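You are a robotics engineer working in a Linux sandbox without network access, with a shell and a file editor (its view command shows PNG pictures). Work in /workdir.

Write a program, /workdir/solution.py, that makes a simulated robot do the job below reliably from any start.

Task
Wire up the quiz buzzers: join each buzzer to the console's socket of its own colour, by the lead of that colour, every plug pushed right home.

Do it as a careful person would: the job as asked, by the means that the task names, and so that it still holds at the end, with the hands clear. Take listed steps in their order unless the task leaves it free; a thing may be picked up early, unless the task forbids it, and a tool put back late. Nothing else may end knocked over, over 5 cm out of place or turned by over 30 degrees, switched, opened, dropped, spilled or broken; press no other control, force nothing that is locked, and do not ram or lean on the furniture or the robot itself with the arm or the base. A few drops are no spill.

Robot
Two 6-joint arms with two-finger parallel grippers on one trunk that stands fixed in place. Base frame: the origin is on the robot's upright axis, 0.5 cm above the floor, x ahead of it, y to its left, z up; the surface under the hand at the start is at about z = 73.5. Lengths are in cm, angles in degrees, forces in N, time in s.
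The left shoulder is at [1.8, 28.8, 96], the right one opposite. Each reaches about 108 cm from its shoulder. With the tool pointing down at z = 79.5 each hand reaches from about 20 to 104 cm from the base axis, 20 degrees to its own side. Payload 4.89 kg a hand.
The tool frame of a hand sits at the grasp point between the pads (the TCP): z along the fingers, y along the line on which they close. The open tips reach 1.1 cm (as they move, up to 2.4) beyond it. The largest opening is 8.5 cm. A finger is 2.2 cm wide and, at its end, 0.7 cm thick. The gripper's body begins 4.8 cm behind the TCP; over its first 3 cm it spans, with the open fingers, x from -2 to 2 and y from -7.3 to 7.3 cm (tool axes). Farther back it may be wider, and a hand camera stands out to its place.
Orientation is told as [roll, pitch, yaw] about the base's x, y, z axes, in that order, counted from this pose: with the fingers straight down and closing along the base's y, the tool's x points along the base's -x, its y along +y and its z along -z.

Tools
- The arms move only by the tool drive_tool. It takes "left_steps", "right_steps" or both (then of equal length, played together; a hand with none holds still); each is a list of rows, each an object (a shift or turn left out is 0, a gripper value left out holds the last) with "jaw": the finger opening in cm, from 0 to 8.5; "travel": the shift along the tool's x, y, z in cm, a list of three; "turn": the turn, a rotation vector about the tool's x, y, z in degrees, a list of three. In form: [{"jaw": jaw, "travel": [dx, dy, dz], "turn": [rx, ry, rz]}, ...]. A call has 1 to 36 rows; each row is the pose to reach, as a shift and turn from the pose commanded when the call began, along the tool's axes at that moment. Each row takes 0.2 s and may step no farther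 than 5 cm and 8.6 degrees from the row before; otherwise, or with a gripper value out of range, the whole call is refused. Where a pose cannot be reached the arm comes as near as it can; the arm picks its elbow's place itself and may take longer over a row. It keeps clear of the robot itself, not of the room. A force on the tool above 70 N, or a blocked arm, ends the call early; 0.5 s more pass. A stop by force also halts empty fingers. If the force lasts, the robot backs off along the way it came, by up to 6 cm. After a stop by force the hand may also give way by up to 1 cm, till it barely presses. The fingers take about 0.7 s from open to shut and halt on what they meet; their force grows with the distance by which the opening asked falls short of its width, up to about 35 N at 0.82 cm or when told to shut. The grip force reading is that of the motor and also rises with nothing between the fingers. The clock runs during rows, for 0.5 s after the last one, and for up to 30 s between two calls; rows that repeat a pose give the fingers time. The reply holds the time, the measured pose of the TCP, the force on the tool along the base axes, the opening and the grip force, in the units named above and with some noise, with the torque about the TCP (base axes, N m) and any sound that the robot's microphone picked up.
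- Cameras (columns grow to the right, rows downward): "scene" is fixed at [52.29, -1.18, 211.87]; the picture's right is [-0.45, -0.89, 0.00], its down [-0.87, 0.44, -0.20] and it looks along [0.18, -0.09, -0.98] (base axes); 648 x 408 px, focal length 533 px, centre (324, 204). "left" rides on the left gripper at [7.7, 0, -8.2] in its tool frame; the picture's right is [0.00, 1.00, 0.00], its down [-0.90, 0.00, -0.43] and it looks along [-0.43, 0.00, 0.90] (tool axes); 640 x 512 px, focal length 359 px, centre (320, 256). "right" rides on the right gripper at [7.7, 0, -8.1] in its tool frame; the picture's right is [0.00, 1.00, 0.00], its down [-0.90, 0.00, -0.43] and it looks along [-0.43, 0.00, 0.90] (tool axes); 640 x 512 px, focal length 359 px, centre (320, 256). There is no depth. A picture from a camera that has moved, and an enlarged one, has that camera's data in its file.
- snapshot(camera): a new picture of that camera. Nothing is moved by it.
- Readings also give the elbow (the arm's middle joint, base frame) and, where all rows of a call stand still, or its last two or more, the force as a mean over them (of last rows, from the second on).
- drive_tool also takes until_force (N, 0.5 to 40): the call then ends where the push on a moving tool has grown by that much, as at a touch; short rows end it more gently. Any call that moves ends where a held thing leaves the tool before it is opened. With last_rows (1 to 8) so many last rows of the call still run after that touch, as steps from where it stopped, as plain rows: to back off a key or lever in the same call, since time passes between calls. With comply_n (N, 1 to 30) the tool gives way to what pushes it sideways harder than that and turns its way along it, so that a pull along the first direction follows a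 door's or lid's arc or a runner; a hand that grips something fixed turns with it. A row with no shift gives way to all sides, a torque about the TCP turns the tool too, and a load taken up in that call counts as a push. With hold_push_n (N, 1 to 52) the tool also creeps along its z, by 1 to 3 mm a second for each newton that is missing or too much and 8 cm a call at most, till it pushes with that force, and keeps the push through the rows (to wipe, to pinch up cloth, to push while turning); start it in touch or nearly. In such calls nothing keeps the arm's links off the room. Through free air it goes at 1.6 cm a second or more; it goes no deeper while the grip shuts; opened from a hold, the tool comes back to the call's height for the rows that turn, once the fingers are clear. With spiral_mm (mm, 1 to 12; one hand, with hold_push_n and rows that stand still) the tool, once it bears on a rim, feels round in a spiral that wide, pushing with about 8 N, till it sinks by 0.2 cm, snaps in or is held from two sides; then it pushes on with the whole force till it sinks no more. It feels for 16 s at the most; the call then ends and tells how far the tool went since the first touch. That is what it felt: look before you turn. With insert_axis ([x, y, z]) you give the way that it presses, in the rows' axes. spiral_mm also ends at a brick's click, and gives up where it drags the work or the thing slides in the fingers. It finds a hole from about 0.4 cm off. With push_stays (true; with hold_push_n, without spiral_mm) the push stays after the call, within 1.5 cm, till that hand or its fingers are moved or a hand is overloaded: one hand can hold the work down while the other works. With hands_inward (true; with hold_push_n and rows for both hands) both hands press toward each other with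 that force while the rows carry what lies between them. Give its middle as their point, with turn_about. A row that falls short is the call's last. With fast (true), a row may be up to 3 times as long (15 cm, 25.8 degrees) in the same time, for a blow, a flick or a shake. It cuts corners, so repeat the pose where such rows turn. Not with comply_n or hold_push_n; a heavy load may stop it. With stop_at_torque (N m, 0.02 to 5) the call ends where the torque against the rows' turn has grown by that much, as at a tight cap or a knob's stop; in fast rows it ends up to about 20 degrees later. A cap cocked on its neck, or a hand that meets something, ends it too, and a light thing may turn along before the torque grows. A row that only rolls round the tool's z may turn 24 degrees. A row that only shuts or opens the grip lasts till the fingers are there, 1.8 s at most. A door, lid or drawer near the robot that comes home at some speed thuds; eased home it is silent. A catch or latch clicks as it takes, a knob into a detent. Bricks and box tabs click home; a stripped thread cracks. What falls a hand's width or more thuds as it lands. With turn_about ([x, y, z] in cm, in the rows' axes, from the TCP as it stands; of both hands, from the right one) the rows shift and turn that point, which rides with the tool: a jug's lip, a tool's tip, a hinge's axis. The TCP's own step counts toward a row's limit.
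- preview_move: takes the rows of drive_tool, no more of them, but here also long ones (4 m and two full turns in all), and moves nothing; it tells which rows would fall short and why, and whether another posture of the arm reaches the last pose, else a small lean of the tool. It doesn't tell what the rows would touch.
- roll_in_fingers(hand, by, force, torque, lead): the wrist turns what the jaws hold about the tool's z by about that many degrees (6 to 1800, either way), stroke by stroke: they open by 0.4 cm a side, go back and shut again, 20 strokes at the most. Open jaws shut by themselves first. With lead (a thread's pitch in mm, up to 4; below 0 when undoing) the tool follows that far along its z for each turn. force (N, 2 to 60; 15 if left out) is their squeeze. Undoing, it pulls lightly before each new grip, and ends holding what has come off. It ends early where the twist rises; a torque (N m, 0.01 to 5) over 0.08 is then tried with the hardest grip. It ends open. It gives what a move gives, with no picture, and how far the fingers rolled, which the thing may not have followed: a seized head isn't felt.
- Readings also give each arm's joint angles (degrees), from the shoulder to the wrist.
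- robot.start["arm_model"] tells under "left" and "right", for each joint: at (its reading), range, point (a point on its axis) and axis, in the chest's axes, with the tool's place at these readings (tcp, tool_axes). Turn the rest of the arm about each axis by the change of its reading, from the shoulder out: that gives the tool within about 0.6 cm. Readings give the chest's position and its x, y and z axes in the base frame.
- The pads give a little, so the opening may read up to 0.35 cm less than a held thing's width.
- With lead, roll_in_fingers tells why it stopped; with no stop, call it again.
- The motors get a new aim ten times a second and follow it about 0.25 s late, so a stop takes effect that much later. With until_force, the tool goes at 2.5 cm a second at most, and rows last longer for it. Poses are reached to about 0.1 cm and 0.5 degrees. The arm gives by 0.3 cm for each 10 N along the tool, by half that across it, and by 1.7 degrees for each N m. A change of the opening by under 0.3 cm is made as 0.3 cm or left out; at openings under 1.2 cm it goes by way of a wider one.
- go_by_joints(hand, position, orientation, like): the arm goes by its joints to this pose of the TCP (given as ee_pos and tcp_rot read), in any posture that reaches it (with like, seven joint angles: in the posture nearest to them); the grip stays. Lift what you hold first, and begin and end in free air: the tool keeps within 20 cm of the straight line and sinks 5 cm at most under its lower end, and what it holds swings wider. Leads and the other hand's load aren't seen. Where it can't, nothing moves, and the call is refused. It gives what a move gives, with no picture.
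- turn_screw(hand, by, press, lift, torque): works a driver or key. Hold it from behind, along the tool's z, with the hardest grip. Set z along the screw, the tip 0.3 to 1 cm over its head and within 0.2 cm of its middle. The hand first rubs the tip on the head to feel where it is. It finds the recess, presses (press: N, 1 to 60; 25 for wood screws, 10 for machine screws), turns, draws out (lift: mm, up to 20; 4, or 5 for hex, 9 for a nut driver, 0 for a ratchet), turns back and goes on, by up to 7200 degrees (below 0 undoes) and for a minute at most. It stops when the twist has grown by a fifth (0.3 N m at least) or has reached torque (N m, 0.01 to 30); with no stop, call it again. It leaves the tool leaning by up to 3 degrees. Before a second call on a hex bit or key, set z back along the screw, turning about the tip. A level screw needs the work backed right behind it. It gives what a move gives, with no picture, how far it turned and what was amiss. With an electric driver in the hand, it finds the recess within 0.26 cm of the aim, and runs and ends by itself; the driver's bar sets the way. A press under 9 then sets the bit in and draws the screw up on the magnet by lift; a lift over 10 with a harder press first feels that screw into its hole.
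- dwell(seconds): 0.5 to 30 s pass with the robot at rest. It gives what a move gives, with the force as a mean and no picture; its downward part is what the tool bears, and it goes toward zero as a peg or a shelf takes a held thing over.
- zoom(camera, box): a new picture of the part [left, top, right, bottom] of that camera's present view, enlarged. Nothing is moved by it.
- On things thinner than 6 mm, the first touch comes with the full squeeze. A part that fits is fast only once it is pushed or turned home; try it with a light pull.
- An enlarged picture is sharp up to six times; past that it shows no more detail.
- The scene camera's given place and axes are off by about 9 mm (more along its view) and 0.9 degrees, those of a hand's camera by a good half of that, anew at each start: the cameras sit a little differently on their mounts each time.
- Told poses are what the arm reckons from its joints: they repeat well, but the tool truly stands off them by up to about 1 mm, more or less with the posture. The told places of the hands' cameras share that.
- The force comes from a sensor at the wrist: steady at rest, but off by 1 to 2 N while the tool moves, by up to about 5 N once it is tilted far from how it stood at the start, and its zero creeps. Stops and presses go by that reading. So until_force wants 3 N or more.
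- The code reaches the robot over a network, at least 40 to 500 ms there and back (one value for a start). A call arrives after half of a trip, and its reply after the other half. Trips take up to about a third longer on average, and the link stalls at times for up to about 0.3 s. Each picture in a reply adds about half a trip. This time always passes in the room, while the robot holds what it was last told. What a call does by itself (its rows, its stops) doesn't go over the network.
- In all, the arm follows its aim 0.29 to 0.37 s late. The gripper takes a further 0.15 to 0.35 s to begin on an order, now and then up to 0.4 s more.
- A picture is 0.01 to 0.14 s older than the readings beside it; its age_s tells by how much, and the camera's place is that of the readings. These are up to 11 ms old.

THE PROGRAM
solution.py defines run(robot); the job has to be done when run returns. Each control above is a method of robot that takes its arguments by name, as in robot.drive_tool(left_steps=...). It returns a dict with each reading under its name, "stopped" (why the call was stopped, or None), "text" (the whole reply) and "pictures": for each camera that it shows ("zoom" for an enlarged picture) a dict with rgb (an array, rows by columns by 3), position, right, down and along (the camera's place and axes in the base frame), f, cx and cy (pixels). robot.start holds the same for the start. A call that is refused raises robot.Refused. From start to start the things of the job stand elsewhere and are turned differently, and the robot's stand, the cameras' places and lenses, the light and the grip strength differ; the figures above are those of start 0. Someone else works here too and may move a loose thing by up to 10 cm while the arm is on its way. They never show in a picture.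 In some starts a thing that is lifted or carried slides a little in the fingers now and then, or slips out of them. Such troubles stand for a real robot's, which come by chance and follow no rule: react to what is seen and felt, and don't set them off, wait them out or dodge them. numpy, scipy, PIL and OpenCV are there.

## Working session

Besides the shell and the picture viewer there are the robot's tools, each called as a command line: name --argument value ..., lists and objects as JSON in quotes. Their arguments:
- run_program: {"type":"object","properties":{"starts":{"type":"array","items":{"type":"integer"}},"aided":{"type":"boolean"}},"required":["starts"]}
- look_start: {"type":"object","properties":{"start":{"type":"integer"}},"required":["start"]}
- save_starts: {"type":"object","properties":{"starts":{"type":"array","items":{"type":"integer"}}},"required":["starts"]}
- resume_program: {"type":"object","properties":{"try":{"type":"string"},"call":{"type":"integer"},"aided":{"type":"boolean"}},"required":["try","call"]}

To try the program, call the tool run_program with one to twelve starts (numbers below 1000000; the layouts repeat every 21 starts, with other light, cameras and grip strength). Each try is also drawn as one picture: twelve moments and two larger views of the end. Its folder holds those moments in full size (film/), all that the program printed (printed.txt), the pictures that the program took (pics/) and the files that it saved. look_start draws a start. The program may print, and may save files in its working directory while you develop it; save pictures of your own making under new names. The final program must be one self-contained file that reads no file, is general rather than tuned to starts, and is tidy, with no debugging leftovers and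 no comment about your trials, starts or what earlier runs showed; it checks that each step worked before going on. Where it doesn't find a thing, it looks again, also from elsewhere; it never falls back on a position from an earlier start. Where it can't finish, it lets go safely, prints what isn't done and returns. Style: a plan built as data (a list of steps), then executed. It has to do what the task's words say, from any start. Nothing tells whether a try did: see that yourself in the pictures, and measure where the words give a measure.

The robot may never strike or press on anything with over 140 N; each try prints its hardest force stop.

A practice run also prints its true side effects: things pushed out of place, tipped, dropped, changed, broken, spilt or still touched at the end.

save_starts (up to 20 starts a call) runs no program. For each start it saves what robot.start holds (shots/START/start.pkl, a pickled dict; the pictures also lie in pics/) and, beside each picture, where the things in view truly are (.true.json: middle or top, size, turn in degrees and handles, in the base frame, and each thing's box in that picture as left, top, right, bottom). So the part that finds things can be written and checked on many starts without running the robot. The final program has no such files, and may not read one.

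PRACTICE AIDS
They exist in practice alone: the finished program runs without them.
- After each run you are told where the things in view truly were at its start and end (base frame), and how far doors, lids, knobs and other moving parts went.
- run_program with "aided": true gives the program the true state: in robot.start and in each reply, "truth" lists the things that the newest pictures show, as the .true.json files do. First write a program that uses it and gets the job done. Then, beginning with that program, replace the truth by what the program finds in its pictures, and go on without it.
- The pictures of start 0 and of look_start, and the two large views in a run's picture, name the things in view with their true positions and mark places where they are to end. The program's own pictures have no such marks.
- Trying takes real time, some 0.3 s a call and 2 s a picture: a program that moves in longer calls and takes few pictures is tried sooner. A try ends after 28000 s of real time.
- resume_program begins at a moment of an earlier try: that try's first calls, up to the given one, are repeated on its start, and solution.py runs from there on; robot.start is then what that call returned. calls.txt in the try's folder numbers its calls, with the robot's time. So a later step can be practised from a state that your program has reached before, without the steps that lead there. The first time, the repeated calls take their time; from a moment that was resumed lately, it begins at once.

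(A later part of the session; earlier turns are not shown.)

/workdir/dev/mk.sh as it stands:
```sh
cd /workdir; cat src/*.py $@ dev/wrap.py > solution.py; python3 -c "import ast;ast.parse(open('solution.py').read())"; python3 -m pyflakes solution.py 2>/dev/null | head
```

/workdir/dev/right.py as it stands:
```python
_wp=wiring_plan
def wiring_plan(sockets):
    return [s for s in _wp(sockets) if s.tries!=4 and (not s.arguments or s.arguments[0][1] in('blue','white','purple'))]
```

```bash
cd /workdir; cat src/d_plugs.py; cat dev/seq.py; cat dev/log.sh; ls runs | tail -30
```

```text
# ---------------------------------------------------------------- finding the plugs

TABLE, BLACK, METAL, HIDDEN = range(len(COLOURS), len(COLOURS) + 4)
Plug = namedtuple("Plug", "colour pose score")


def outline_mask(view, shapes):
    """Where these convex shapes, each given by its corners, lie in the picture."""
    mask = np.zeros(view.rgb.shape[:2], np.uint8)
    for points in shapes:
        pixels = np.clip(view.project(points), -20000, 20000).round().astype(np.int32)
        cv2.fillConvexPoly(mask, cv2.convexHull(pixels), 1)
    return mask > 0


def painted_over(view, hole):
    """The view without this hole, whose bright rim is easily taken for the tip of a pin."""
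    rim = [hole + 0.47 * frame(roll=angle)[:3, 1] for angle in range(0, 360, 15)]
    view = copy.copy(view)
    view.smooth = smoothed(cv2.inpaint(view.rgb, np.uint8(outline_mask(view, [rim])), 3, cv2.INPAINT_NS))
    return view


def bridged(mask, gap):
    return cv2.morphologyEx(np.uint8(mask), cv2.MORPH_CLOSE, np.ones((gap, gap))) > 0


def tint_of(image):
    """How much redder and bluer than green each pixel is."""
    return np.log((image[..., ::2] + 8) / (image[..., 1:2] + 8))


def bare_table(image, hidden):
    """The picture as it would be with nothing on the table, shadows and glare included."""
    small, shown = image[::4, ::4], ~hidden[::4, ::4]
    hue, saturation, value = hue_saturation_value(small)
    wood = shown & (hue < 70) & (saturation > 0.28)
    usual = np.median(tint_of(small)[wood if wood.mean() > 0.05 else shown], axis=0)
    for _ in range(8):
        plain = shown & (np.abs(tint_of(small) - usual) < (0.12, 0.25)).all(axis=2)
        sums = np.dstack([small, np.ones_like(value)]) * plain[..., None]
        sums = cv2.GaussianBlur(sums, (0, 0), 5) + 0.002 * sums.mean(axis=(0, 1)) + 1e-9
        table = sums[..., :3] / sums[..., 3:]
        usual = np.where(table[..., :1] > 225, tint_of(table), usual)
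    return cv2.resize(table, hidden.shape[::-1])


def label_pixels(view, hidden):
    """For each pixel: the number of a lead's colour, or TABLE, BLACK, METAL or HIDDEN."""
    image = cv2.GaussianBlur(view.smooth, (0, 0), 0.6)
    hue, saturation, value = hue_saturation_value(image)
    table = bare_table(image, hidden)
    brighter = image > np.minimum((table + 2) * (0, 1.25, 1.45) - 2, table / 2 + 130)
    redder, bluer = np.moveaxis(tint_of(image) - tint_of(table), 2, 0)
    yellower = np.log((np.maximum(image[..., 1] - image[..., 2], 0) + 15)
                      / (np.maximum(table[..., 1] - table[..., 2], 0) + 15))
    tests = {"red": (redder > 0.36) & (saturation > 0.6),
             "yellow": (yellower - np.clip(bluer, -0.3, 0) - np.clip(redder, -0.1, 0) > 0.42)
             & (saturation > 0.6),
             "green": (saturation > 0.33) & (value > 0.1),
             "blue": (saturation > 0.38) & (value > 0.14),
             "purple": (saturation > 0.33) & (value > 0.14) & (bluer > 0.3),
             "white": (saturation < 0.42) & brighter.all(axis=2)}
    labels = np.full(value.shape, TABLE, np.uint8)
    labels[(redder < -0.13) | (bluer > 0.35)] = METAL
    labels[image[..., 0] < table[..., 0] * np.where(labels == METAL, 0.45, 0.42)] = BLACK
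    for colour, test in tests.items():
        low, high = HUES.get(colour, (-360, 360))
        labels[test & (hue >= low) & (hue < high)] = COLOURS.index(colour)
    glint = (value > 0.5) & ((labels >= TABLE) | (labels == COLOURS.index("white")))
    for lead, colour in enumerate(COLOURS):
        labels[glint & bridged(labels == lead, 5)] = lead
        if colour in HUES:
            tinted = (hue >= HUES[colour][0]) & (hue < HUES[colour][1]) & (labels == METAL)
            labels[glint & tinted & bridged(labels == lead, 11)] = lead
    labels[hidden] = HIDDEN
    return labels


def plug_points(states, eye, marks):
    """Points of plugs with these states (x, y, z, pitch, yaw), as seen from the eye.

    Each mark is a distance along the plug, across it, and from its axis toward the eye.
    """
    pitch, yaw = np.radians(states[:, 3]), np.radians(states[:, 4])
    along = np.stack([np.cos(pitch) * np.cos(yaw), np.cos(pitch) * np.sin(yaw), -np.sin(pitch)], 1)
    across = unit(np.cross(eye - states[:, :3], along))
    return states[:, None, :3] + marks @ np.stack([along, across, np.cross(along, across)], 1)


def state_of(pose):
    return np.r_[pose[:3, 3], -np.degrees(np.arcsin(pose[2, 0])), heading(pose[:3, 0])]


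def pose_of(state):
    return frame(state[:3], pitch=state[3], yaw=state[4])


def surface(alongs, acrosses, radius=0.0):
    return np.array([(s, t, np.sqrt(max(radius ** 2 - t ** 2, 0))) for s in alongs for t in acrosses])


# For a plug's barrel, the strips beside it, its sleeve, its pin and its cord: their marks, and
# what the plug's own colour, another lead's colour, TABLE, BLACK, METAL and HIDDEN count for there.
PLUG_PARTS = (
    (surface(np.linspace(-1.4, 1.4, 8), (-0.52, -0.2, 0.2, 0.52), BARREL_RADIUS),
     (0.55, 0.2, -0.2, -0.2, -0.1, 0.2)),
    (surface(np.linspace(-1.4, 1.4, 6), (-0.95, 0.95)), (-0.3, 0, 0, 0, 0, -0.05)),
    (surface((-2.4, -2.1, -1.8), (-0.17, 0, 0.17), 0.33), (-0.1, 0.08, -0.1, 0.25, 0.1, 0.08)),
    (surface(np.linspace(2.1, 4.1, 6), (-0.14, 0.14), PIN_RADIUS), (-0.2, 0.05, -0.1, 0.1, 0.1, 0.04)),
    (surface(np.linspace(-3.8, -2.9, 4), (0,), CORD_RADIUS), (0.1, 0.03, -0.05, -0.05, -0.05, 0.03)),
)


def likeness(view, labels, colour, states, parts=PLUG_PARTS):
    """How much the picture looks like a plug of this colour in each state; 1 at best."""
    total = 0
    for marks, (own, other, *rest) in parts:
        worth = np.array([own if name == colour else other for name in COLOURS] + rest)
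        seen = view.sample(labels, plug_points(states, view.eye, marks), HIDDEN)
        total = total + worth[seen].mean(axis=1)
    return total


def plug_outline():
    """Marks on a plug's outline, right half then left half, and the way out of the plug at each."""
    radii = ([(s, 0.69) for s in np.linspace(-1.4, 1.4, 9)]
             + [(s, 0.28 + 0.14 * (s - SLEEVE_END)) for s in np.linspace(-2.5, -1.7, 6)]
             + [(s, PIN_RADIUS) for s in np.linspace(2.7, 4.0, 5)])
    marks = [((s, radius, 0), (0, 1, 0)) for s, radius in radii]
    for angle in np.radians(np.linspace(7, 60, 5)):
        across, up = np.sin(angle), np.cos(angle)
        for s, radius in ((SLEEVE_END, CORD_RADIUS), (-BARREL_HALF, 0.42), (1.55, 0.66), (4.3, 0.24)):
            marks.append(((s, radius * across, radius * up), (up, 0.7 * across, 0)))
    return np.vstack([np.multiply(marks, (1, -1, 1)), marks]).transpose(1, 0, 2)


OUTLINE, OUTWARD = plug_outline()


def sharpness(view, states, gap):
    """How well both halves of the plug's outline lie on edges of the picture; 1 at best."""
    inside, outside = (
        np.sqrt(view.sample(view.smooth, plug_points(states, view.eye, OUTLINE + side * gap * OUTWARD)))
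        for side in (-1, 1))
    step = np.linalg.norm(inside - outside, axis=2)
    right, left = np.split(step / (step + 1.2), 2, axis=1)
    return (2 * right * left / (right + left + 1e-6)).mean(axis=1)


def climb(score, state, spread, rounds=6, count=200):
    """The best state near this one, by a random search that narrows round by round."""
    random = np.random.default_rng(0)
    shape = np.diag(np.square(spread, dtype=float))
    for _ in range(rounds):
        states = random.multivariate_normal(state, shape, count)
        states[0] = state
        scores = score(states)
        best = states[np.argsort(-scores)[:count // 10]]
        state, shape = best[0], 0.1 * shape + np.cov(best.T)
    return state, scores.max()


def thick_places(view, mask):
    """Places in those parts of the mask that are too thick to be a cord."""
    depth = cv2.distanceTransform(np.uint8(mask), cv2.DIST_L2, 3)
    rows, columns = np.nonzero(depth > 1)
    places = view.on_plane(np.stack([columns, rows], axis=1), BARREL_RADIUS)
    inside = ((places > WORK_AREA[0]) & (places < WORK_AREA[1])).all(axis=1)
    places = places[inside & (depth[rows, columns] > 0.4 * view.scale(places))]
    places = np.unique(np.round(places / 0.35), axis=0) * 0.35
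    return places[::len(places) // 240 + 1]


def plug_guesses(view, labels, colour):
    """What looks like a plug of this colour that lies on the table."""
    places = thick_places(view, bridged(labels == COLOURS.index(colour), 9))
    if not len(places):
        return
    ways = np.array([(*frame(yaw=yaw)[:3, 0] * ahead, 0, yaw)
                     for yaw in range(-180, 180, 8) for ahead in (-0.6, 0, 0.6)])
    states = (np.pad(places, ((0, 0), (0, 2)))[:, None] + ways).reshape(-1, 5)
    like = functools.partial(likeness, view, labels, colour)
    scores = like(states)
    for _ in range(6):
        if scores.max() < 0.4:
            break
        seed = states[scores.argmax()]
        scores[np.linalg.norm(transform(inverse(pose_of(seed)), states[:, :3]) / (2, 1, 1), axis=1) < 1] = 0
        state, score = climb(like, seed, (0.15, 0.15, 0, 0, 4), 3)
        state, _ = climb(lambda s: sharpness(view, s, 0.1) + 0.5 * like(s), state, (0.08, 0.08, 0, 0, 2), 4)
        if score > 0.55 and like(state[None], PLUG_PARTS[:1])[0] > 0.3:
            yield Plug(colour, pose_of(state), score)


def find_plugs(view, labels):
    """The plugs that lie on the table in this view, the clearest first."""
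    guesses = [plug for colour in COLOURS for plug in plug_guesses(view, labels, colour)]
    plugs = []
    for plug in sorted(guesses, key=lambda plug: -plug.score):
        if all(apart(plug.pose, other.pose) > 1.1 for other in plugs):
            plugs.append(plug)
    return plugs


def trace_cord(view, labels, colour, plug, length):
    """Poses a cm apart along the cord behind this plug, with x toward it, as far as it is seen."""
    worth = np.array([1 if name == colour else -0.2 for name in COLOURS] + [-1.2, -0.6, -0.6, -0.4])
    turns = np.arange(-36, 37, 4)
    steps = np.array([frame(yaw=turn) @ frame((-1, 0, 0)) for turn in turns])
    probes = grid((0, 0.33, 0.67), (-0.12, 0, 0.12))
    start = view.on_plane(view.project(transform(plug, (SLEEVE_END, 0, 0))), CORD_RADIUS)
    paths, scores = frame(start, yaw=heading(plug[:3, 0]))[None, None], np.zeros(1)
    best_path, best_score = paths[0], 0
    for _ in range(length):
        ends = (paths[:, -1:] @ steps).reshape(-1, 4, 4)
        seen = view.sample(labels, probes @ ends[:, :3, :3].transpose(0, 2, 1) + ends[:, None, :3, 3], HIDDEN)
        scores = (scores[:, None] - (turns / 50) ** 2).ravel() + worth[seen].mean(axis=1)
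        kept = np.argsort(-scores)[:150]
        paths, scores = np.concatenate([paths[kept // len(turns)], ends[kept, None]], axis=1), scores[kept]
        if scores[0] < best_score - 3:
            break
        if scores[0] > best_score:
            best_path, best_score = paths[0], scores[0]
    places = best_path[:, :3, 3]
    return [frame((ahead + 2 * place + after) / 4, yaw=heading(ahead - after))
            for ahead, place, after in zip(places, places[1:], places[2:])]


def refit(views, pose, spread):
    """The plug pose near this one that fits the edges in the views best, and how well it does."""
    views, state = [view.within(pose) for view in views], np.zeros(5)
    for gap, share, doubt in ((0.15, 1.0, 0.008), (0.04, 0.35, 0.003)):
        def fit(states):
            return np.mean([sharpness(view, states, max(gap, 1.5 / view.scale(np.zeros(3))))
                            for view in views], axis=0)

        state, _ = climb(lambda s: fit(s) - doubt * np.square(s / spread).sum(axis=1),
                         state, np.multiply(spread, share), 7, 300)
    return pose @ pose_of(state), fit(state[None])[0]


def triangulate(top_view, side_view, pose):
    """The pose of a plug that seems to lie here in the top view, though it may rest on cords."""
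    guesses = [shifted(pose, top_view.on_plane(top_view.project(pose[:3, 3]), height) - pose[:3, 3])
               @ frame(pitch=pitch)
               for height, pitch in [(BARREL_RADIUS, 0), *itertools.product((1.5, 2.3, 3.1, 4, 5), (0, 18))]]
    return best_fit([top_view, side_view], guesses, (0.25, 0.15, 0.25, 5, 2))[0]


def best_fit(views, guesses, spread):
    """Like refit, from several guesses, of which the first is the likeliest."""
    fits = [refit(views, pose, spread) for pose in guesses]
    return max(fits, key=lambda result: result[1] + 0.04 * (result is fits[0]))


def fit_in_fingers(views, held):
    """The pose in the tool frame of a plug that sat so before, but may have slid or turned."""
    guesses = ([held @ frame(pitch=pitch) for pitch in (0, -24, -12, 12, 24, 36)]
               + [held @ frame(slid) for slid in ((-0.8, 0, 0), (0.8, 0, 0), (0, 0, 0.5), (0, 0, -0.5))])
    return best_fit([view.within(view.tool) for view in views], guesses, (0.4, 0.08, 0.25, 3.5, 1.2))


def plug_gap(view, labels, colour, socket):
    """How far the plug in this socket is from home; None if there is none."""
    states = np.array([(*(socket - (SEATED + gap, 0, 0)), 0, 0) for gap in np.arange(-0.2, 2.6, 0.1)])
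    scores = likeness(view, labels, colour, states, PLUG_PARTS[::2])
    if scores.max() < 0.6:
        return None
    best = states[np.argmax(scores + sharpness(view, states, 0.12))]
    pose, fit = refit([view], pose_of(best), (0.3, 0.1, 0.02, 0.3, 1))
    return socket[0] - SEATED - pose[0, 3] if fit > 0.3 else None


from views import *
# seq.py run:lo-hi ... : overviews, without repeats of the same scene
ims=[];tags=[]
for a in sys.argv[1:]:
    r,_,rg=a.partition(':');lo,hi=map(int,(rg or '0-9999').split('-'));last=None
    for n,v in views(r,lambda d:lo<=d['n']<=hi and any(k in d['tag'] for k in('choose','search','look_out')) and d['camera'][2,3]>35).items():
        if last is None or n-last>3: ims.append(v.rgb[:340,40:600]);tags.append('%s:%d'%(r[9:],n))
        last=n
print(len(ims))
mont(ims[:60],'/workdir/out/a.png',6,(320,194),tags)
#!/bin/bash
# log.sh RUN from to
f=/workdir/runs/$1/log.txt; [ -f $f ] || f=/workdir/runs/$1/printed.txt
awk -v a=$2 -v b=$3 '/^\[/{n=substr($1,2)+0} n>=a&&n<=b' $f | grep -v -E "refit" | sed -E -e 's/^\[([0-9]+) [0-9]+\/[0-9]+\] +/\1 /' -e 's/ +/ /g' -e 's/\[ /[/g' -e 's/stops so far.*//' -e 's/; the commanded pose is now the measured one//' -e 's/\((left|right) hand\)//' -e 's/it sank and bears again, or is held from two sides/SANK/' -e 's/the (left|right) tool went since the first touch/went/' -e "s/'//g" -e 's/view_from<//' -e 's/<fetch_and_insert//'| cut -c1-${4:-230}
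014_start133
015_start147
015_start149
015_start150
015_start151
015_start152
015_start153
015_start155
015_start158
015_start159
015_start160
015_start163
015_start167
016_start210
016_start211
016_start212
016_start213
016_start214
016_start215
016_start216
016_start217
016_start218
016_start219
016_start220
018_start121
018_start147
018_start152
018_start167
018_start214
018_start215
```

```bash
cd /workdir/dev; python3 seq.py 018_start215 018_start152 018_start167; for s in 215 152 167; do grep -v '^\[' ../runs/018_start$s/printed.txt | head -20; done
```

```text
34
222 Not home: red buzzer plug, red console plug, yellow buzzer plug, yellow console plug, green buzzer plug, green console plug
106 connect buzzer purple - the plug does not come to lie in the open
224 Not home: red buzzer plug, red console plug, yellow buzzer plug, yellow console plug, green buzzer plug, green console plug
195 Not home: red buzzer plug, red console plug, yellow buzzer plug, yellow console plug, green buzzer plug, green console plug
```

View /workdir/out/a.png

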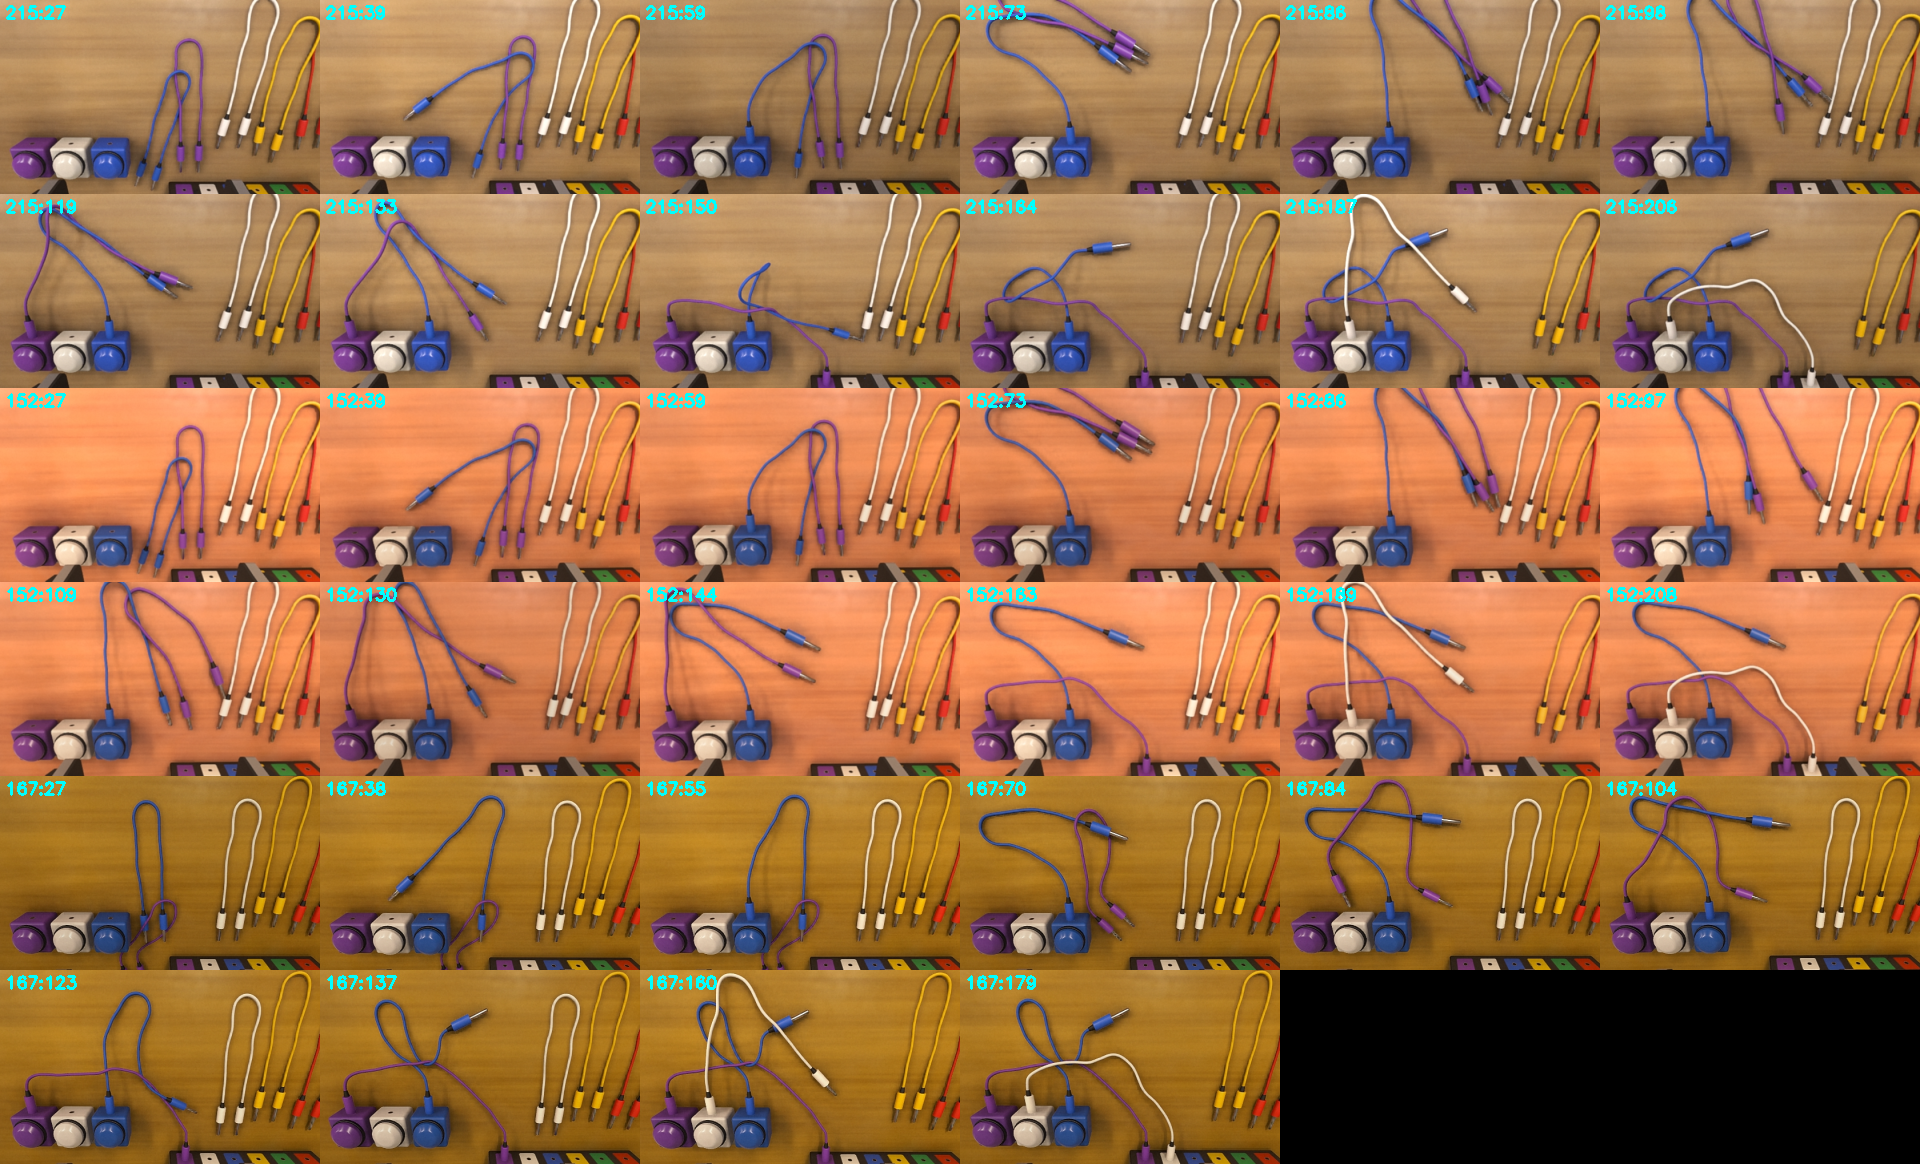

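```bash
cd /workdir; sh dev/mk.sh dev/right.py
```

```text
(no output)
```

run_program --starts '[1013,1034,1055,1076,1097,1118]' --aided true

```text
start 1013: the program ran to its end; ended at 659 s after 244 calls; force stops 0; side effects: none; picture: runs/019_start1013/film.png
truly, at the start (base frame, cm): red lead middle [65.7, 6.6, 74.5]; red jack plug middle [77.6, 9.6, 74.9], turned -84.0 degrees; red jack plug middle [78.0, 6.0, 74.9], turned -84.0 degrees; yellow lead middle [68.1, 1.1, 74.6]; yellow jack plug middle [81.0, 2.1, 74.9], turned -92.0 degrees; yellow jack plug middle [79.5, -1.6, 74.9], turned -89.0 degrees; green lead middle [82.4, 16.7, 74.5]; green jack plug middle [93.3, 23.0, 74.9], turned -78.0 degrees; green jack plug middle [94.0, 19.5, 74.9], turned -78.0 degrees; blue lead middle [76.0, -19.0, 74.6]; blue jack plug middle [88.3, -20.7, 74.9], turned -104.0 degrees; blue jack plug middle [87.3, -23.9, 74.9], turned -108.0 degrees; white lead middle [65.9, -5.4, 74.5]; white jack plug middle [77.9, -4.7, 74.9], turned -96.0 degrees; white jack plug middle [78.2, -8.6, 74.9], turned -99.0 degrees; purple lead middle [71.3, -15.0, 74.6]
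truly, at the end (base frame, cm): red lead middle [65.7, 6.6, 74.5]; red jack plug middle [77.6, 9.6, 74.9], turned -84.0 degrees; red jack plug middle [78.0, 6.0, 74.9], turned -84.0 degrees; yellow lead middle [68.1, 1.1, 74.6]; yellow jack plug middle [81.0, 2.1, 74.9], turned -92.0 degrees; yellow jack plug middle [79.5, -1.6, 74.9], turned -89.0 degrees; green lead middle [82.4, 16.7, 74.5]; green jack plug middle [93.3, 23.0, 74.9], turned -78.0 degrees; green jack plug middle [94.0, 19.5, 74.9], turned -78.0 degrees; blue lead middle [77.5, -19.7, 77.1]; blue jack plug middle [88.9, -5.4, 77.4], turned -89.0 degrees; blue jack plug middle [79.3, -28.8, 77.4], turned -89.0 degrees; white lead middle [76.7, -21.2, 76.8]; white jack plug middle [89.0, -10.2, 77.4], turned -89.0 degrees; white jack plug middle [79.4, -35.6, 77.4], turned -90.0 degrees; purple lead middle [77.7, -27.5, 77.1]
73 set_aside console blue - the plug still lies in the way
209 connect console blue - the fingers did not close on the lead
214 connect console blue - the plug was not found from close above
244 Not home: red buzzer plug, red console plug, yellow buzzer plug, yellow console plug, green buzzer plug, green console plug

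start 1034: the program ran to its end; ended at 661 s after 228 calls; force stops 0; side effects: none; picture: runs/019_start1034/film.png
truly, at the start (base frame, cm): red lead middle [65.7, 6.6, 74.0]; red jack plug middle [77.6, 9.6, 74.4], turned -84.0 degrees; red jack plug middle [78.0, 6.0, 74.4], turned -84.0 degrees; yellow lead middle [68.1, 1.1, 74.1]; yellow jack plug middle [81.0, 2.1, 74.4], turned -92.0 degrees; yellow jack plug middle [79.5, -1.6, 74.4], turned -89.0 degrees; green lead middle [82.4, 16.7, 74.0]; green jack plug middle [93.3, 23.0, 74.4], turned -78.0 degrees; green jack plug middle [94.0, 19.5, 74.4], turned -78.0 degrees; blue lead middle [76.0, -19.0, 74.1]; blue jack plug middle [88.3, -20.7, 74.4], turned -104.0 degrees; blue jack plug middle [87.3, -23.9, 74.4], turned -108.0 degrees; white lead middle [65.9, -5.4, 74.0]; white jack plug middle [77.9, -4.7, 74.4], turned -96.0 degrees; white jack plug middle [78.2, -8.6, 74.4], turned -99.0 degrees; purple lead middle [71.3, -15.0, 74.1]
truly, at the end (base frame, cm): red lead middle [65.7, 6.6, 74.0]; red jack plug middle [77.6, 9.6, 74.4], turned -84.0 degrees; red jack plug middle [78.0, 6.0, 74.4], turned -84.0 degrees; yellow lead middle [68.1, 1.1, 74.1]; yellow jack plug middle [81.0, 2.1, 74.4], turned -92.0 degrees; yellow jack plug middle [79.5, -1.6, 74.4], turned -89.0 degrees; green lead middle [82.4, 16.7, 74.0]; green jack plug middle [93.3, 23.0, 74.4], turned -78.0 degrees; green jack plug middle [94.0, 19.5, 74.4], turned -78.0 degrees; blue lead middle [77.4, -17.7, 76.3]; blue jack plug middle [88.9, -5.5, 76.9], turned -88.0 degrees; blue jack plug middle [79.3, -28.8, 76.9], turned -89.0 degrees; white lead middle [75.1, -21.6, 75.5]; white jack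 plug middle [89.0, -10.2, 76.9], turned -89.0 degrees; white jack plug middle [79.4, -35.6, 76.9], turned -89.0 degrees; purple lead middle [77.4, -26.2, 76.4]
136 set_aside console blue - the lead was caught on its way
151 set_aside console blue - the lead was caught on its way
190 set_aside console blue - the lead was caught on its way
228 Not home: red buzzer plug, red console plug, yellow buzzer plug, yellow console plug, green buzzer plug, green console plug

start 1055: the program ran to its end; ended at 702 s after 236 calls; force stops 1, the hardest at 70 N; side effects: none; picture: runs/019_start1055/film.png
truly, at the start (base frame, cm): red lead middle [65.7, 6.6, 74.8]; red jack plug middle [77.6, 9.6, 75.2], turned -84.0 degrees; red jack plug middle [78.0, 6.0, 75.2], turned -84.0 degrees; yellow lead middle [68.1, 1.1, 74.8]; yellow jack plug middle [81.0, 2.1, 75.2], turned -92.0 degrees; yellow jack plug middle [79.5, -1.5, 75.2], turned -89.0 degrees; green lead middle [82.4, 16.8, 74.8]; green jack plug middle [93.3, 23.0, 75.2], turned -78.0 degrees; green jack plug middle [94.0, 19.5, 75.2], turned -78.0 degrees; blue lead middle [76.0, -18.9, 74.9]; blue jack plug middle [88.3, -20.6, 75.2], turned -104.0 degrees; blue jack plug middle [87.3, -23.9, 75.2], turned -108.0 degrees; white lead middle [65.9, -5.4, 74.8]; white jack plug middle [77.9, -4.7, 75.2], turned -96.0 degrees; white jack plug middle [78.2, -8.5, 75.2], turned -99.0 degrees; purple lead middle [71.3, -15.0, 74.9]
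truly, at the end (base frame, cm): red lead middle [65.7, 6.6, 74.8]; red jack plug middle [77.6, 9.6, 75.2], turned -84.0 degrees; red jack plug middle [78.0, 6.0, 75.2], turned -84.0 degrees; yellow lead middle [68.1, 1.1, 74.8]; yellow jack plug middle [81.0, 2.1, 75.2], turned -92.0 degrees; yellow jack plug middle [79.5, -1.5, 75.2], turned -89.0 degrees; green lead middle [82.4, 16.8, 74.8]; green jack plug middle [93.3, 23.0, 75.2], turned -78.0 degrees; green jack plug middle [94.0, 19.5, 75.2], turned -78.0 degrees; blue lead middle [79.1, -16.8, 77.7]; blue jack plug middle [88.9, -5.4, 77.6], turned 91.0 degrees; blue jack plug middle [79.3, -28.7, 77.6], turned -90.0 degrees; white lead middle [75.1, -21.7, 76.5]; white jack plug middle [89.0, -10.2, 77.6], turned -89.0 degrees; white jack plug middle [79.4, -35.5, 77.6], turned -89.0 degrees; purple lead middle [76.8, -26.1, 77.6]
193 connect console blue - the lead was caught on its way
205 connect console blue - the fingers did not close on the lead
236 Not home: red buzzer plug, red console plug, yellow buzzer plug, yellow console plug, green buzzer plug, green console plug

start 1076: the program ran to its end; ended at 729 s after 267 calls; force stops 0; side effects: none; picture: runs/019_start1076/film.png
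truly, at the start (base frame, cm): red lead middle [65.7, 6.6, 75.0]; red jack plug middle [77.6, 9.6, 75.4], turned -84.0 degrees; red jack plug middle [78.0, 6.0, 75.4], turned -84.0 degrees; yellow lead middle [68.1, 1.1, 75.1]; yellow jack plug middle [81.0, 2.1, 75.4], turned -92.0 degrees; yellow jack plug middle [79.5, -1.6, 75.4], turned -89.0 degrees; green lead middle [82.4, 16.7, 75.0]; green jack plug middle [93.3, 23.0, 75.4], turned -78.0 degrees; green jack plug middle [94.0, 19.5, 75.4], turned -78.0 degrees; blue lead middle [76.0, -19.0, 75.1]; blue jack plug middle [88.3, -20.7, 75.4], turned -104.0 degrees; blue jack plug middle [87.3, -23.9, 75.4], turned -108.0 degrees; white lead middle [65.9, -5.4, 75.0]; white jack plug middle [77.9, -4.7, 75.4], turned -96.0 degrees; white jack plug middle [78.2, -8.6, 75.4], turned -99.0 degrees; purple lead middle [71.3, -15.0, 75.1]
truly, at the end (base frame, cm): red lead middle [65.7, 6.6, 75.0]; red jack plug middle [77.6, 9.6, 75.4], turned -84.0 degrees; red jack plug middle [78.0, 6.0, 75.4], turned -84.0 degrees; yellow lead middle [68.1, 1.1, 75.1]; yellow jack plug middle [81.0, 2.1, 75.4], turned -92.0 degrees; yellow jack plug middle [79.5, -1.6, 75.4], turned -89.0 degrees; green lead middle [82.4, 16.7, 75.0]; green jack plug middle [93.3, 23.0, 75.4], turned -78.0 degrees; green jack plug middle [94.0, 19.5, 75.4], turned -78.0 degrees; blue lead middle [79.0, -17.2, 78.1]; blue jack plug middle [88.9, -5.4, 77.9], turned 91.0 degrees; blue jack plug middle [79.3, -28.7, 77.9], turned -90.0 degrees; white lead middle [75.9, -21.3, 78.2]; white jack plug middle [89.0, -10.2, 77.9], turned -89.0 degrees; white jack plug middle [79.4, -35.6, 77.9], turned -89.0 degrees; purple lead middle [76.6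, -26.3, 78.1]
108 connect buzzer purple - the plug does not come to lie in the open
201 connect console blue - something is in the way of the fingers
215 connect console blue - the lead was caught on its way
231 connect console blue - the lead was caught on its way
267 Not home: red buzzer plug, red console plug, yellow buzzer plug, yellow console plug, green buzzer plug, green console plug

start 1097: the program ran to its end; ended at 584 s after 213 calls; force stops 0; side effects: none; picture: runs/019_start1097/film.png
truly, at the start (base frame, cm): red lead middle [65.7, 6.6, 74.1]; red jack plug middle [77.6, 9.6, 74.5], turned -84.0 degrees; red jack plug middle [78.0, 6.0, 74.5], turned -84.0 degrees; yellow lead middle [68.1, 1.1, 74.2]; yellow jack plug middle [81.0, 2.1, 74.5], turned -92.0 degrees; yellow jack plug middle [79.5, -1.6, 74.5], turned -89.0 degrees; green lead middle [82.4, 16.7, 74.1]; green jack plug middle [93.3, 23.0, 74.5], turned -78.0 degrees; green jack plug middle [94.0, 19.5, 74.5], turned -78.0 degrees; blue lead middle [76.0, -19.0, 74.2]; blue jack plug middle [88.3, -20.7, 74.5], turned -104.0 degrees; blue jack plug middle [87.3, -23.9, 74.5], turned -108.0 degrees; white lead middle [65.9, -5.4, 74.1]; white jack plug middle [77.9, -4.7, 74.5], turned -96.0 degrees; white jack plug middle [78.2, -8.6, 74.5], turned -99.0 degrees; purple lead middle [71.3, -15.0, 74.2]
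truly, at the end (base frame, cm): red lead middle [65.7, 6.6, 74.1]; red jack plug middle [77.6, 9.6, 74.5], turned -84.0 degrees; red jack plug middle [78.0, 6.0, 74.5], turned -84.0 degrees; yellow lead middle [68.1, 1.1, 74.2]; yellow jack plug middle [81.0, 2.1, 74.5], turned -92.0 degrees; yellow jack plug middle [79.5, -1.6, 74.5], turned -89.0 degrees; green lead middle [82.4, 16.7, 74.1]; green jack plug middle [93.3, 23.0, 74.5], turned -78.0 degrees; green jack plug middle [94.0, 19.5, 74.5], turned -78.0 degrees; blue lead middle [74.5, -15.8, 75.3]; blue jack plug middle [88.9, -5.4, 76.9], turned -89.0 degrees; blue jack plug middle [79.3, -28.8, 77.0], turned -89.0 degrees; white lead middle [75.0, -21.6, 76.0]; white jack plug middle [89.0, -10.2, 77.0], turned -89.0 degrees; white jack plug middle [79.4, -35.5, 77.0], turned -90.0 degrees; purple lead middle [75.8, -27.5, 76.3]
213 Not home: red buzzer plug, red console plug, yellow buzzer plug, yellow console plug, green buzzer plug, green console plug

start 1118: the program ran to its end; ended at 557 s after 200 calls; force stops 0; side effects: none; picture: runs/019_start1118/film.png
truly, at the start (base frame, cm): red lead middle [65.7, 6.6, 73.8]; red jack plug middle [77.6, 9.6, 74.2], turned -84.0 degrees; red jack plug middle [78.0, 6.0, 74.2], turned -84.0 degrees; yellow lead middle [68.1, 1.1, 73.9]; yellow jack plug middle [81.0, 2.1, 74.2], turned -92.0 degrees; yellow jack plug middle [79.5, -1.5, 74.2], turned -89.0 degrees; green lead middle [82.4, 16.8, 73.8]; green jack plug middle [93.3, 23.0, 74.2], turned -78.0 degrees; green jack plug middle [94.0, 19.5, 74.2], turned -78.0 degrees; blue lead middle [76.0, -18.9, 73.9]; blue jack plug middle [88.3, -20.6, 74.2], turned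 -104.0 degrees; blue jack plug middle [87.3, -23.9, 74.2], turned -108.0 degrees; white lead middle [65.9, -5.4, 73.8]; white jack plug middle [77.9, -4.7, 74.2], turned -96.0 degrees; white jack plug middle [78.2, -8.5, 74.2], turned -99.0 degrees; purple lead middle [71.3, -15.0, 73.9]
truly, at the end (base frame, cm): red lead middle [65.7, 6.6, 73.8]; red jack plug middle [77.6, 9.6, 74.2], turned -84.0 degrees; red jack plug middle [78.0, 6.0, 74.2], turned -84.0 degrees; yellow lead middle [68.1, 1.1, 73.9]; yellow jack plug middle [81.0, 2.1, 74.2], turned -92.0 degrees; yellow jack plug middle [79.5, -1.5, 74.2], turned -89.0 degrees; green lead middle [82.4, 16.8, 73.8]; green jack plug middle [93.3, 23.0, 74.2], turned -78.0 degrees; green jack plug middle [94.0, 19.5, 74.2], turned -78.0 degrees; blue lead middle [74.5, -15.8, 75.0]; blue jack plug middle [88.9, -5.4, 76.7], turned -89.0 degrees; blue jack plug middle [79.3, -28.7, 76.7], turned -89.0 degrees; white lead middle [75.0, -21.6, 75.7]; white jack plug middle [89.0, -10.2, 76.7], turned -89.0 degrees; white jack plug middle [79.4, -35.5, 76.7], turned -90.0 degrees; purple lead middle [75.7, -27.5, 76.1]
200 Not home: red buzzer plug, red console plug, yellow buzzer plug, yellow console plug, green buzzer plug, green console plug
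```

```bash
cd /workdir/dev; python3 seq.py 019_start1013:55-999 019_start1034:55-999 019_start1055:55-999 019_start1076:55-999; grep -n -i "70 N\|overload\|above 70" ../runs/019_start1055/log.txt | cut -c1-300 | head; bash log.sh 019_start1055 178 236 200
```

```text
46
267:[204 588/835]     r 1  [-13.51 -14.94   3.61] [ -0.3 -21.4  61.6] F [-3.2 -0.2  6.6] w 1.72 stopped in row 1 (right hand): the force on the tool passed its limit at 70 N (the readings are from after the stop); the commanded pose is now the measured one stops so far: 1, the hardest at 70 N
268:[205 590/840]     r 1  [-13.54 -14.94   3.58] [ -0.1 -21.3  61.5] F [-2.4  0.7  0.9] w 2.52  stops so far: 1, the hardest at 70 N
271:[206 594/848]     r 3 {'until': 7} [-15.26 -18.04  12.51] [ -0.1 -21.4  61.5] F [-3.   0.3  0.7] w 2.52  stops so far: 1, the hardest at 70 N
272:[207 602/853]     r 10 {'until': 7} [-17.83 -16.74  27.98] [-0.4  0.1  0.2] F [-0.5 -0.1  0.3] w 8.52  stops so far: 1, the hardest at 70 N
275:[209 605/856]     r 5  [ -6.17 -13.37  14.02] [0.1 0.  0.2] F [-0.3 -0.2  0.6] w 8.52  stops so far: 1, the hardest at 70 N
278:[211 608/859]     r 10  [ -9.33 -10.18   7.99] [ 0.2 -0.2 52.5] F [-0.5 -0.4  0.5] w 1.44  stops so far: 1, the hardest at 70 N
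281:[213 613/867]     r 12 {'until': 4} [ -9.35 -10.26   2.71] [-0.1 -2.3 52.5] F [-1.1  0.2  1.9] w 1.44 stopped in row 12 (right hand): FORCE stops so far: 1, the hardest at 70 N
282:[214 615/872]     r 1  [ -9.37 -10.26   2.74] [-0.1 -2.3 52.5] F [-1.4 -0.1  1. ] w 0.6  stops so far: 1, the hardest at 70 N
283:[215 620/891]     r 13 {'until': 7} [-14.03  -8.02   3.3 ] [0.1 0.  0.2] F [ 1.2 -1.9  1.1] w 0.64  stops so far: 1, the hardest at 70 N
284:[216 622/894]     r 2 {'until': 4} [-14.04  -8.02   2.93] [0.2 0.1 0.4] F [ 0.6 -2.1  0.6] w 0.64  stops so far: 1, the hardest at 70 N
178 r 22 {until: 40} [-1.83 -7.24 5.19] [-0.1 -16.2 0.3] F [-22.8 -1.9 2.9] w 1.44 heard: snap
179 r 2 [-1.84 -7.24 5.18] [0. -16.7 0.3] F [-12.1 0.2 1.9] w 1.44 
180 r 1 [-1.84 -7.24 5.18] [0. -16.7 0.3] F [-2.1 -0.1 0.7] w 2.28 
181 r 2 {until: 7} [-3.85 -7.28 12.55] [0. -17.4 0.3] F [-2. 0.3 0.9] w 2.28 
182 r 1 {until: 7} [-2.95 -7.15 15.29] [0.1 -15.3 -0.2] F [-2.1 -0.1 0.4] w 8.52 
183 look inspect
183 plug_gap white [0. -7.2 3.2] -0.14091416858419525
183 === connect (console, blue)
184 r 6 {until: 7} [-17.75 -16.75 28.05] [0.1 0.1 0. ] F [-0.3 0. 0.5] w 8.52 
185 look look_out
185 best_grasp (console, blue) right [-20.38 -23.27 0.7 -0. 112.97] behind 0.0 tc 0.0 (True, 0.15, 0.7, 0, 1.9, 18, 0, 0) cost 5.3
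186 r 4 [-14.99 -23.3 14. ] [-0.1 0.1 0. ] F [-0.6 -0.1 0.4] w 8.52 
187 look choose_grasp
187 best_grasp (console, blue) right [-20.41 -23.16 0.7 -0. 113.16] behind 0.0 tc 0.0 (True, 0.15, 0.7, 0, 1.9, 18, 0, 0) cost 5.4
188 r 19 [-19.56 -25.14 7.96] [0.3 -18. 112.9] F [-0.8 0.1 0.5] w 1.92 
189 look take
189 best_fit [0.03 0.03 0.16 7.4 -0.78] 0.70
190 r 13 {until: 4} [-20.25 -23.32 2.88] [0. -10.7 112.4] F [-0.9 0. 1.7] w 1.92 stopped in row 13 : FORCE
191 r 1 [-20.27 -23.37 3.02] [-0.1 -10.7 112.4] F [-0.6 0.4 4.2] w 1.4 
192 r 27 {until: 7} [-13.25 -12.79 8.7 ] [-0.5 -14.2 52.7] F [-2. -2.1 -0.6] w 1.4 stopped in row 16 : FORCE
193 r 3 [-14.82 -15.23 8.95] [0.1 -13.7 67.7] F [-1.6 1. 0. ] w 1.4 
193 !!! connect console blue - the lead was caught on its way
194 r 13 {until: 4} [-14.83 -15.25 3.14] [0.1 -13.7 67.7] F [-1.8 0.3 1.2] w 1.4 
195 r 1 [-14.84 -15.25 3.14] [0.1 -13.7 67.7] F [-1.8 0.4 0.7] w 2.2 
195 === connect (console, blue)
196 r 3 {until: 7} [-15.78 -17.43 12.45] [0.1 -13.7 67.7] F [-2.1 0.6 0.2] w 2.2 
197 r 10 {until: 7} [-17.8 -16.72 28.03] [-0.1 -0.2 -0.2] F [-0.3 -0.4 -0.2] w 8.52 
198 look look_out
198 best_grasp (console, blue) right [-12.89 -13.46 0.7 -0. 60.54] behind 0.0 tc 0.0 (True, -0.7, 0.7, 0, 2.2, 18, 0, 0) cost 7.3
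199 r 5 [-7.46 -13.33 13.86] [0.1 -0.1 -0.1] F [-0.6 -0.1 0.3] w 8.52 
200 look choose_grasp
200 best_grasp (console, blue) right [-12.84 -13.41 0.7 -0. 61.78] behind 0.0 tc 0.1 (True, -0.7, 0.7, 0, 2.2, 18, 0, 0) cost 6.4
201 r 12 [-14.35 -16.14 8.05] [0.3 -17.9 61.7] F [-2.8 0.3 1. ] w 2.2 
202 look take
202 best_fit [-0.01 0.05 0.06 -3.06 0.1 ] 0.65
203 r 13 {until: 4} [-13.55 -14.8 2.98] [0. -21.1 61.8] F [-3.1 0.2 2.1] w 2.2 stopped in row 13 : FORCE
204 r 1 [-13.51 -14.94 3.61] [-0.3 -21.4 61.6] F [-3.2 -0.2 6.6] w 1.72 stopped in row 1 : the force on the tool passed its limit at 70 N (the readings are from after the stop) 
205 r 1 [-13.54 -14.94 3.58] [-0.1 -21.3 61.5] F [-2.4 0.7 0.9] w 2.52 
205 !!! connect console blue - the fingers did not close on the lead
205 === connect (console, blue)
206 r 3 {until: 7} [-15.26 -18.04 12.51] [-0.1 -21.4 61.5] F [-3. 0.3 0.7] w 2.52 
207 r 10 {until: 7} [-17.83 -16.74 27.98] [-0.4 0.1 0.2] F [-0.5 -0.1 0.3] w 8.52 
208 look look_out
208 best_grasp (console, blue) right [-11.62 -13.59 0.7 -0. 52.38] behind 0.0 tc 0.0 (True, -0.3, 0.7, 0, 2.2, 18, 0, 0) cost 7.7
209 r 5 [-6.17 -13.37 14.02] [0.1 0. 0.2] F [-0.3 -0.2 0.6] w 8.52 
210 look choose_grasp
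210 best_grasp (console, blue) right [-11.59 -13.49 0.7 -0. 52.66] behind 0.0 tc 0.0 (False, 4.0, 0.31, 0.25, 1.4, 0, 0, 0) cost 10.1
211 r 10 [-9.33 -10.18 7.99] [0.2 -0.2 52.5] F [-0.5 -0.4 0.5] w 1.44 
212 look take
212 best_fit [-0.02 -0.01 -0.14 -2.65 0.19] 0.68
213 r 12 {until: 4} [-9.35 -10.26 2.71] [-0.1 -2.3 52.5] F [-1.1 0.2 1.9] w 1.44 stopped in row 12 : FORCE 
214 r 1 [-9.37 -10.26 2.74] [-0.1 -2.3 52.5] F [-1.4 -0.1 1. ] w 0.6 
215 r 13 {until: 7} [-14.03 -8.02 3.3 ] [0.1 0. 0.2] F [1.2 -1.9 1.1] w 0.64 
216 r 2 {until: 4} [-14.04 -8.02 2.93] [0.2 0.1 0.4] F [0.6 -2.1 0.6] w 0.64 
217 r 1 [-14.05 -8.01 2.84] [0.2 0.1 0.4] F [-0.4 0. 0.7] w 1.4 
218 r 3 {until: 7} [-13.98 -7.99 12.54] [0.2 0.1 0.4] F [-0.6 0.4 -0.2] w 1.4 
219 r 5 {until: 7} [-17.79 -16.85 27.97] [0.2 0. -0.1] F [-0.6 0.1 0.3] w 8.52 
220 look look_out
220 best_grasp (console, blue) right [-18.09 -9.89 0.7 -0. 31.94] behind 0.0 tc 0.0 (True, -0.3, 0.7, 0, 2.2, 18, 0, 0) cost -0.0
221 r 5 [-12.65 -9.78 13.93] [-0.3 0. 0. ] F [-0.7 0.3 0.6] w 8.52 
222 look choose_grasp
222 best_grasp (console, blue) right [-18.06 -9.83 0.7 -0. 31.6 ] behind 0.0 tc 0.0 (True, -0.3, 0.7, 0, 2.2, 18, 0, 0) cost -0.0
223 r 8 [-20.37 -11.24 8. ] [0.2 -17.9 31.5] F [-3.1 0.3 1.2] w 2.24 
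224 look take
224 best_fit [0.01 0.01 0.01 2.67 -0.08] 0.70
225 r 13 {until: 4} [-18.79 -10.24 2.75] [0.1 -15.5 31.5] F [-2.6 0.1 1.2] w 2.24 
226 r 1 [-18.79 -10.25 2.75] [0.1 -15.5 31.5] F [-2.4 0.4 1.3] w 1.44 
227 r 19 {until: 7} [-7.11 -2.45 5.14] [-0.1 -18.1 -0.1] F [-3. -1.3 0.7] w 1.44 
228 look look_at_plug<aim
228 best_fit [0.05 0.05 0.02 -0.27 0.48] 0.71
228 aim (console, blue) [0. 0. 0.] [-6.13 -2.41 3.16 -0.2 0.38] bite 2.00
229 r 16 {until: 7} [-3.92 -2.42 5.18] [0. -18.2 -0.3] F [-0.3 2.2 0.1] w 1.4 stopped in row 16 : FORCE 
230 r 22 {until: 40} [-2. -2.38 5.12] [-0.4 -16.6 -0.3] F [-28.4 -2.3 1.8] w 1.4 heard: snap 
231 r 2 [-2.02 -2.4 5.1 ] [-0.2 -17.1 -0.3] F [-13.9 -0.1 -0.7] w 1.4 
232 r 1 [-2.01 -2.4 5.12] [-0.2 -17.1 -0.3] F [-2.7 0.2 1.1] w 2.2 
233 r 2 {until: 7} [-4.08 -2.37 12.56] [-0.2 -17.8 -0.3] F [-2.3 0.1 0.7] w 2.2 
234 r 1 {until: 7} [-2.96 -2.36 15.21] [-0.1 -15.3 0. ] F [-2.3 0.3 0.7] w 8.52 
235 look inspect
235 plug_gap blue [0. -2.4 3.2] -0.11280740605699324
236 r 13 {until: 7} [-39.85 -32.43 31.45] [0.3 0.1 -1.2] F [-0.5 0.4 0. ] w 8.52 
236 !!! Not home: red buzzer plug, red console plug, yellow buzzer plug, yellow console plug, green buzzer plug, green console plug
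236 end
```

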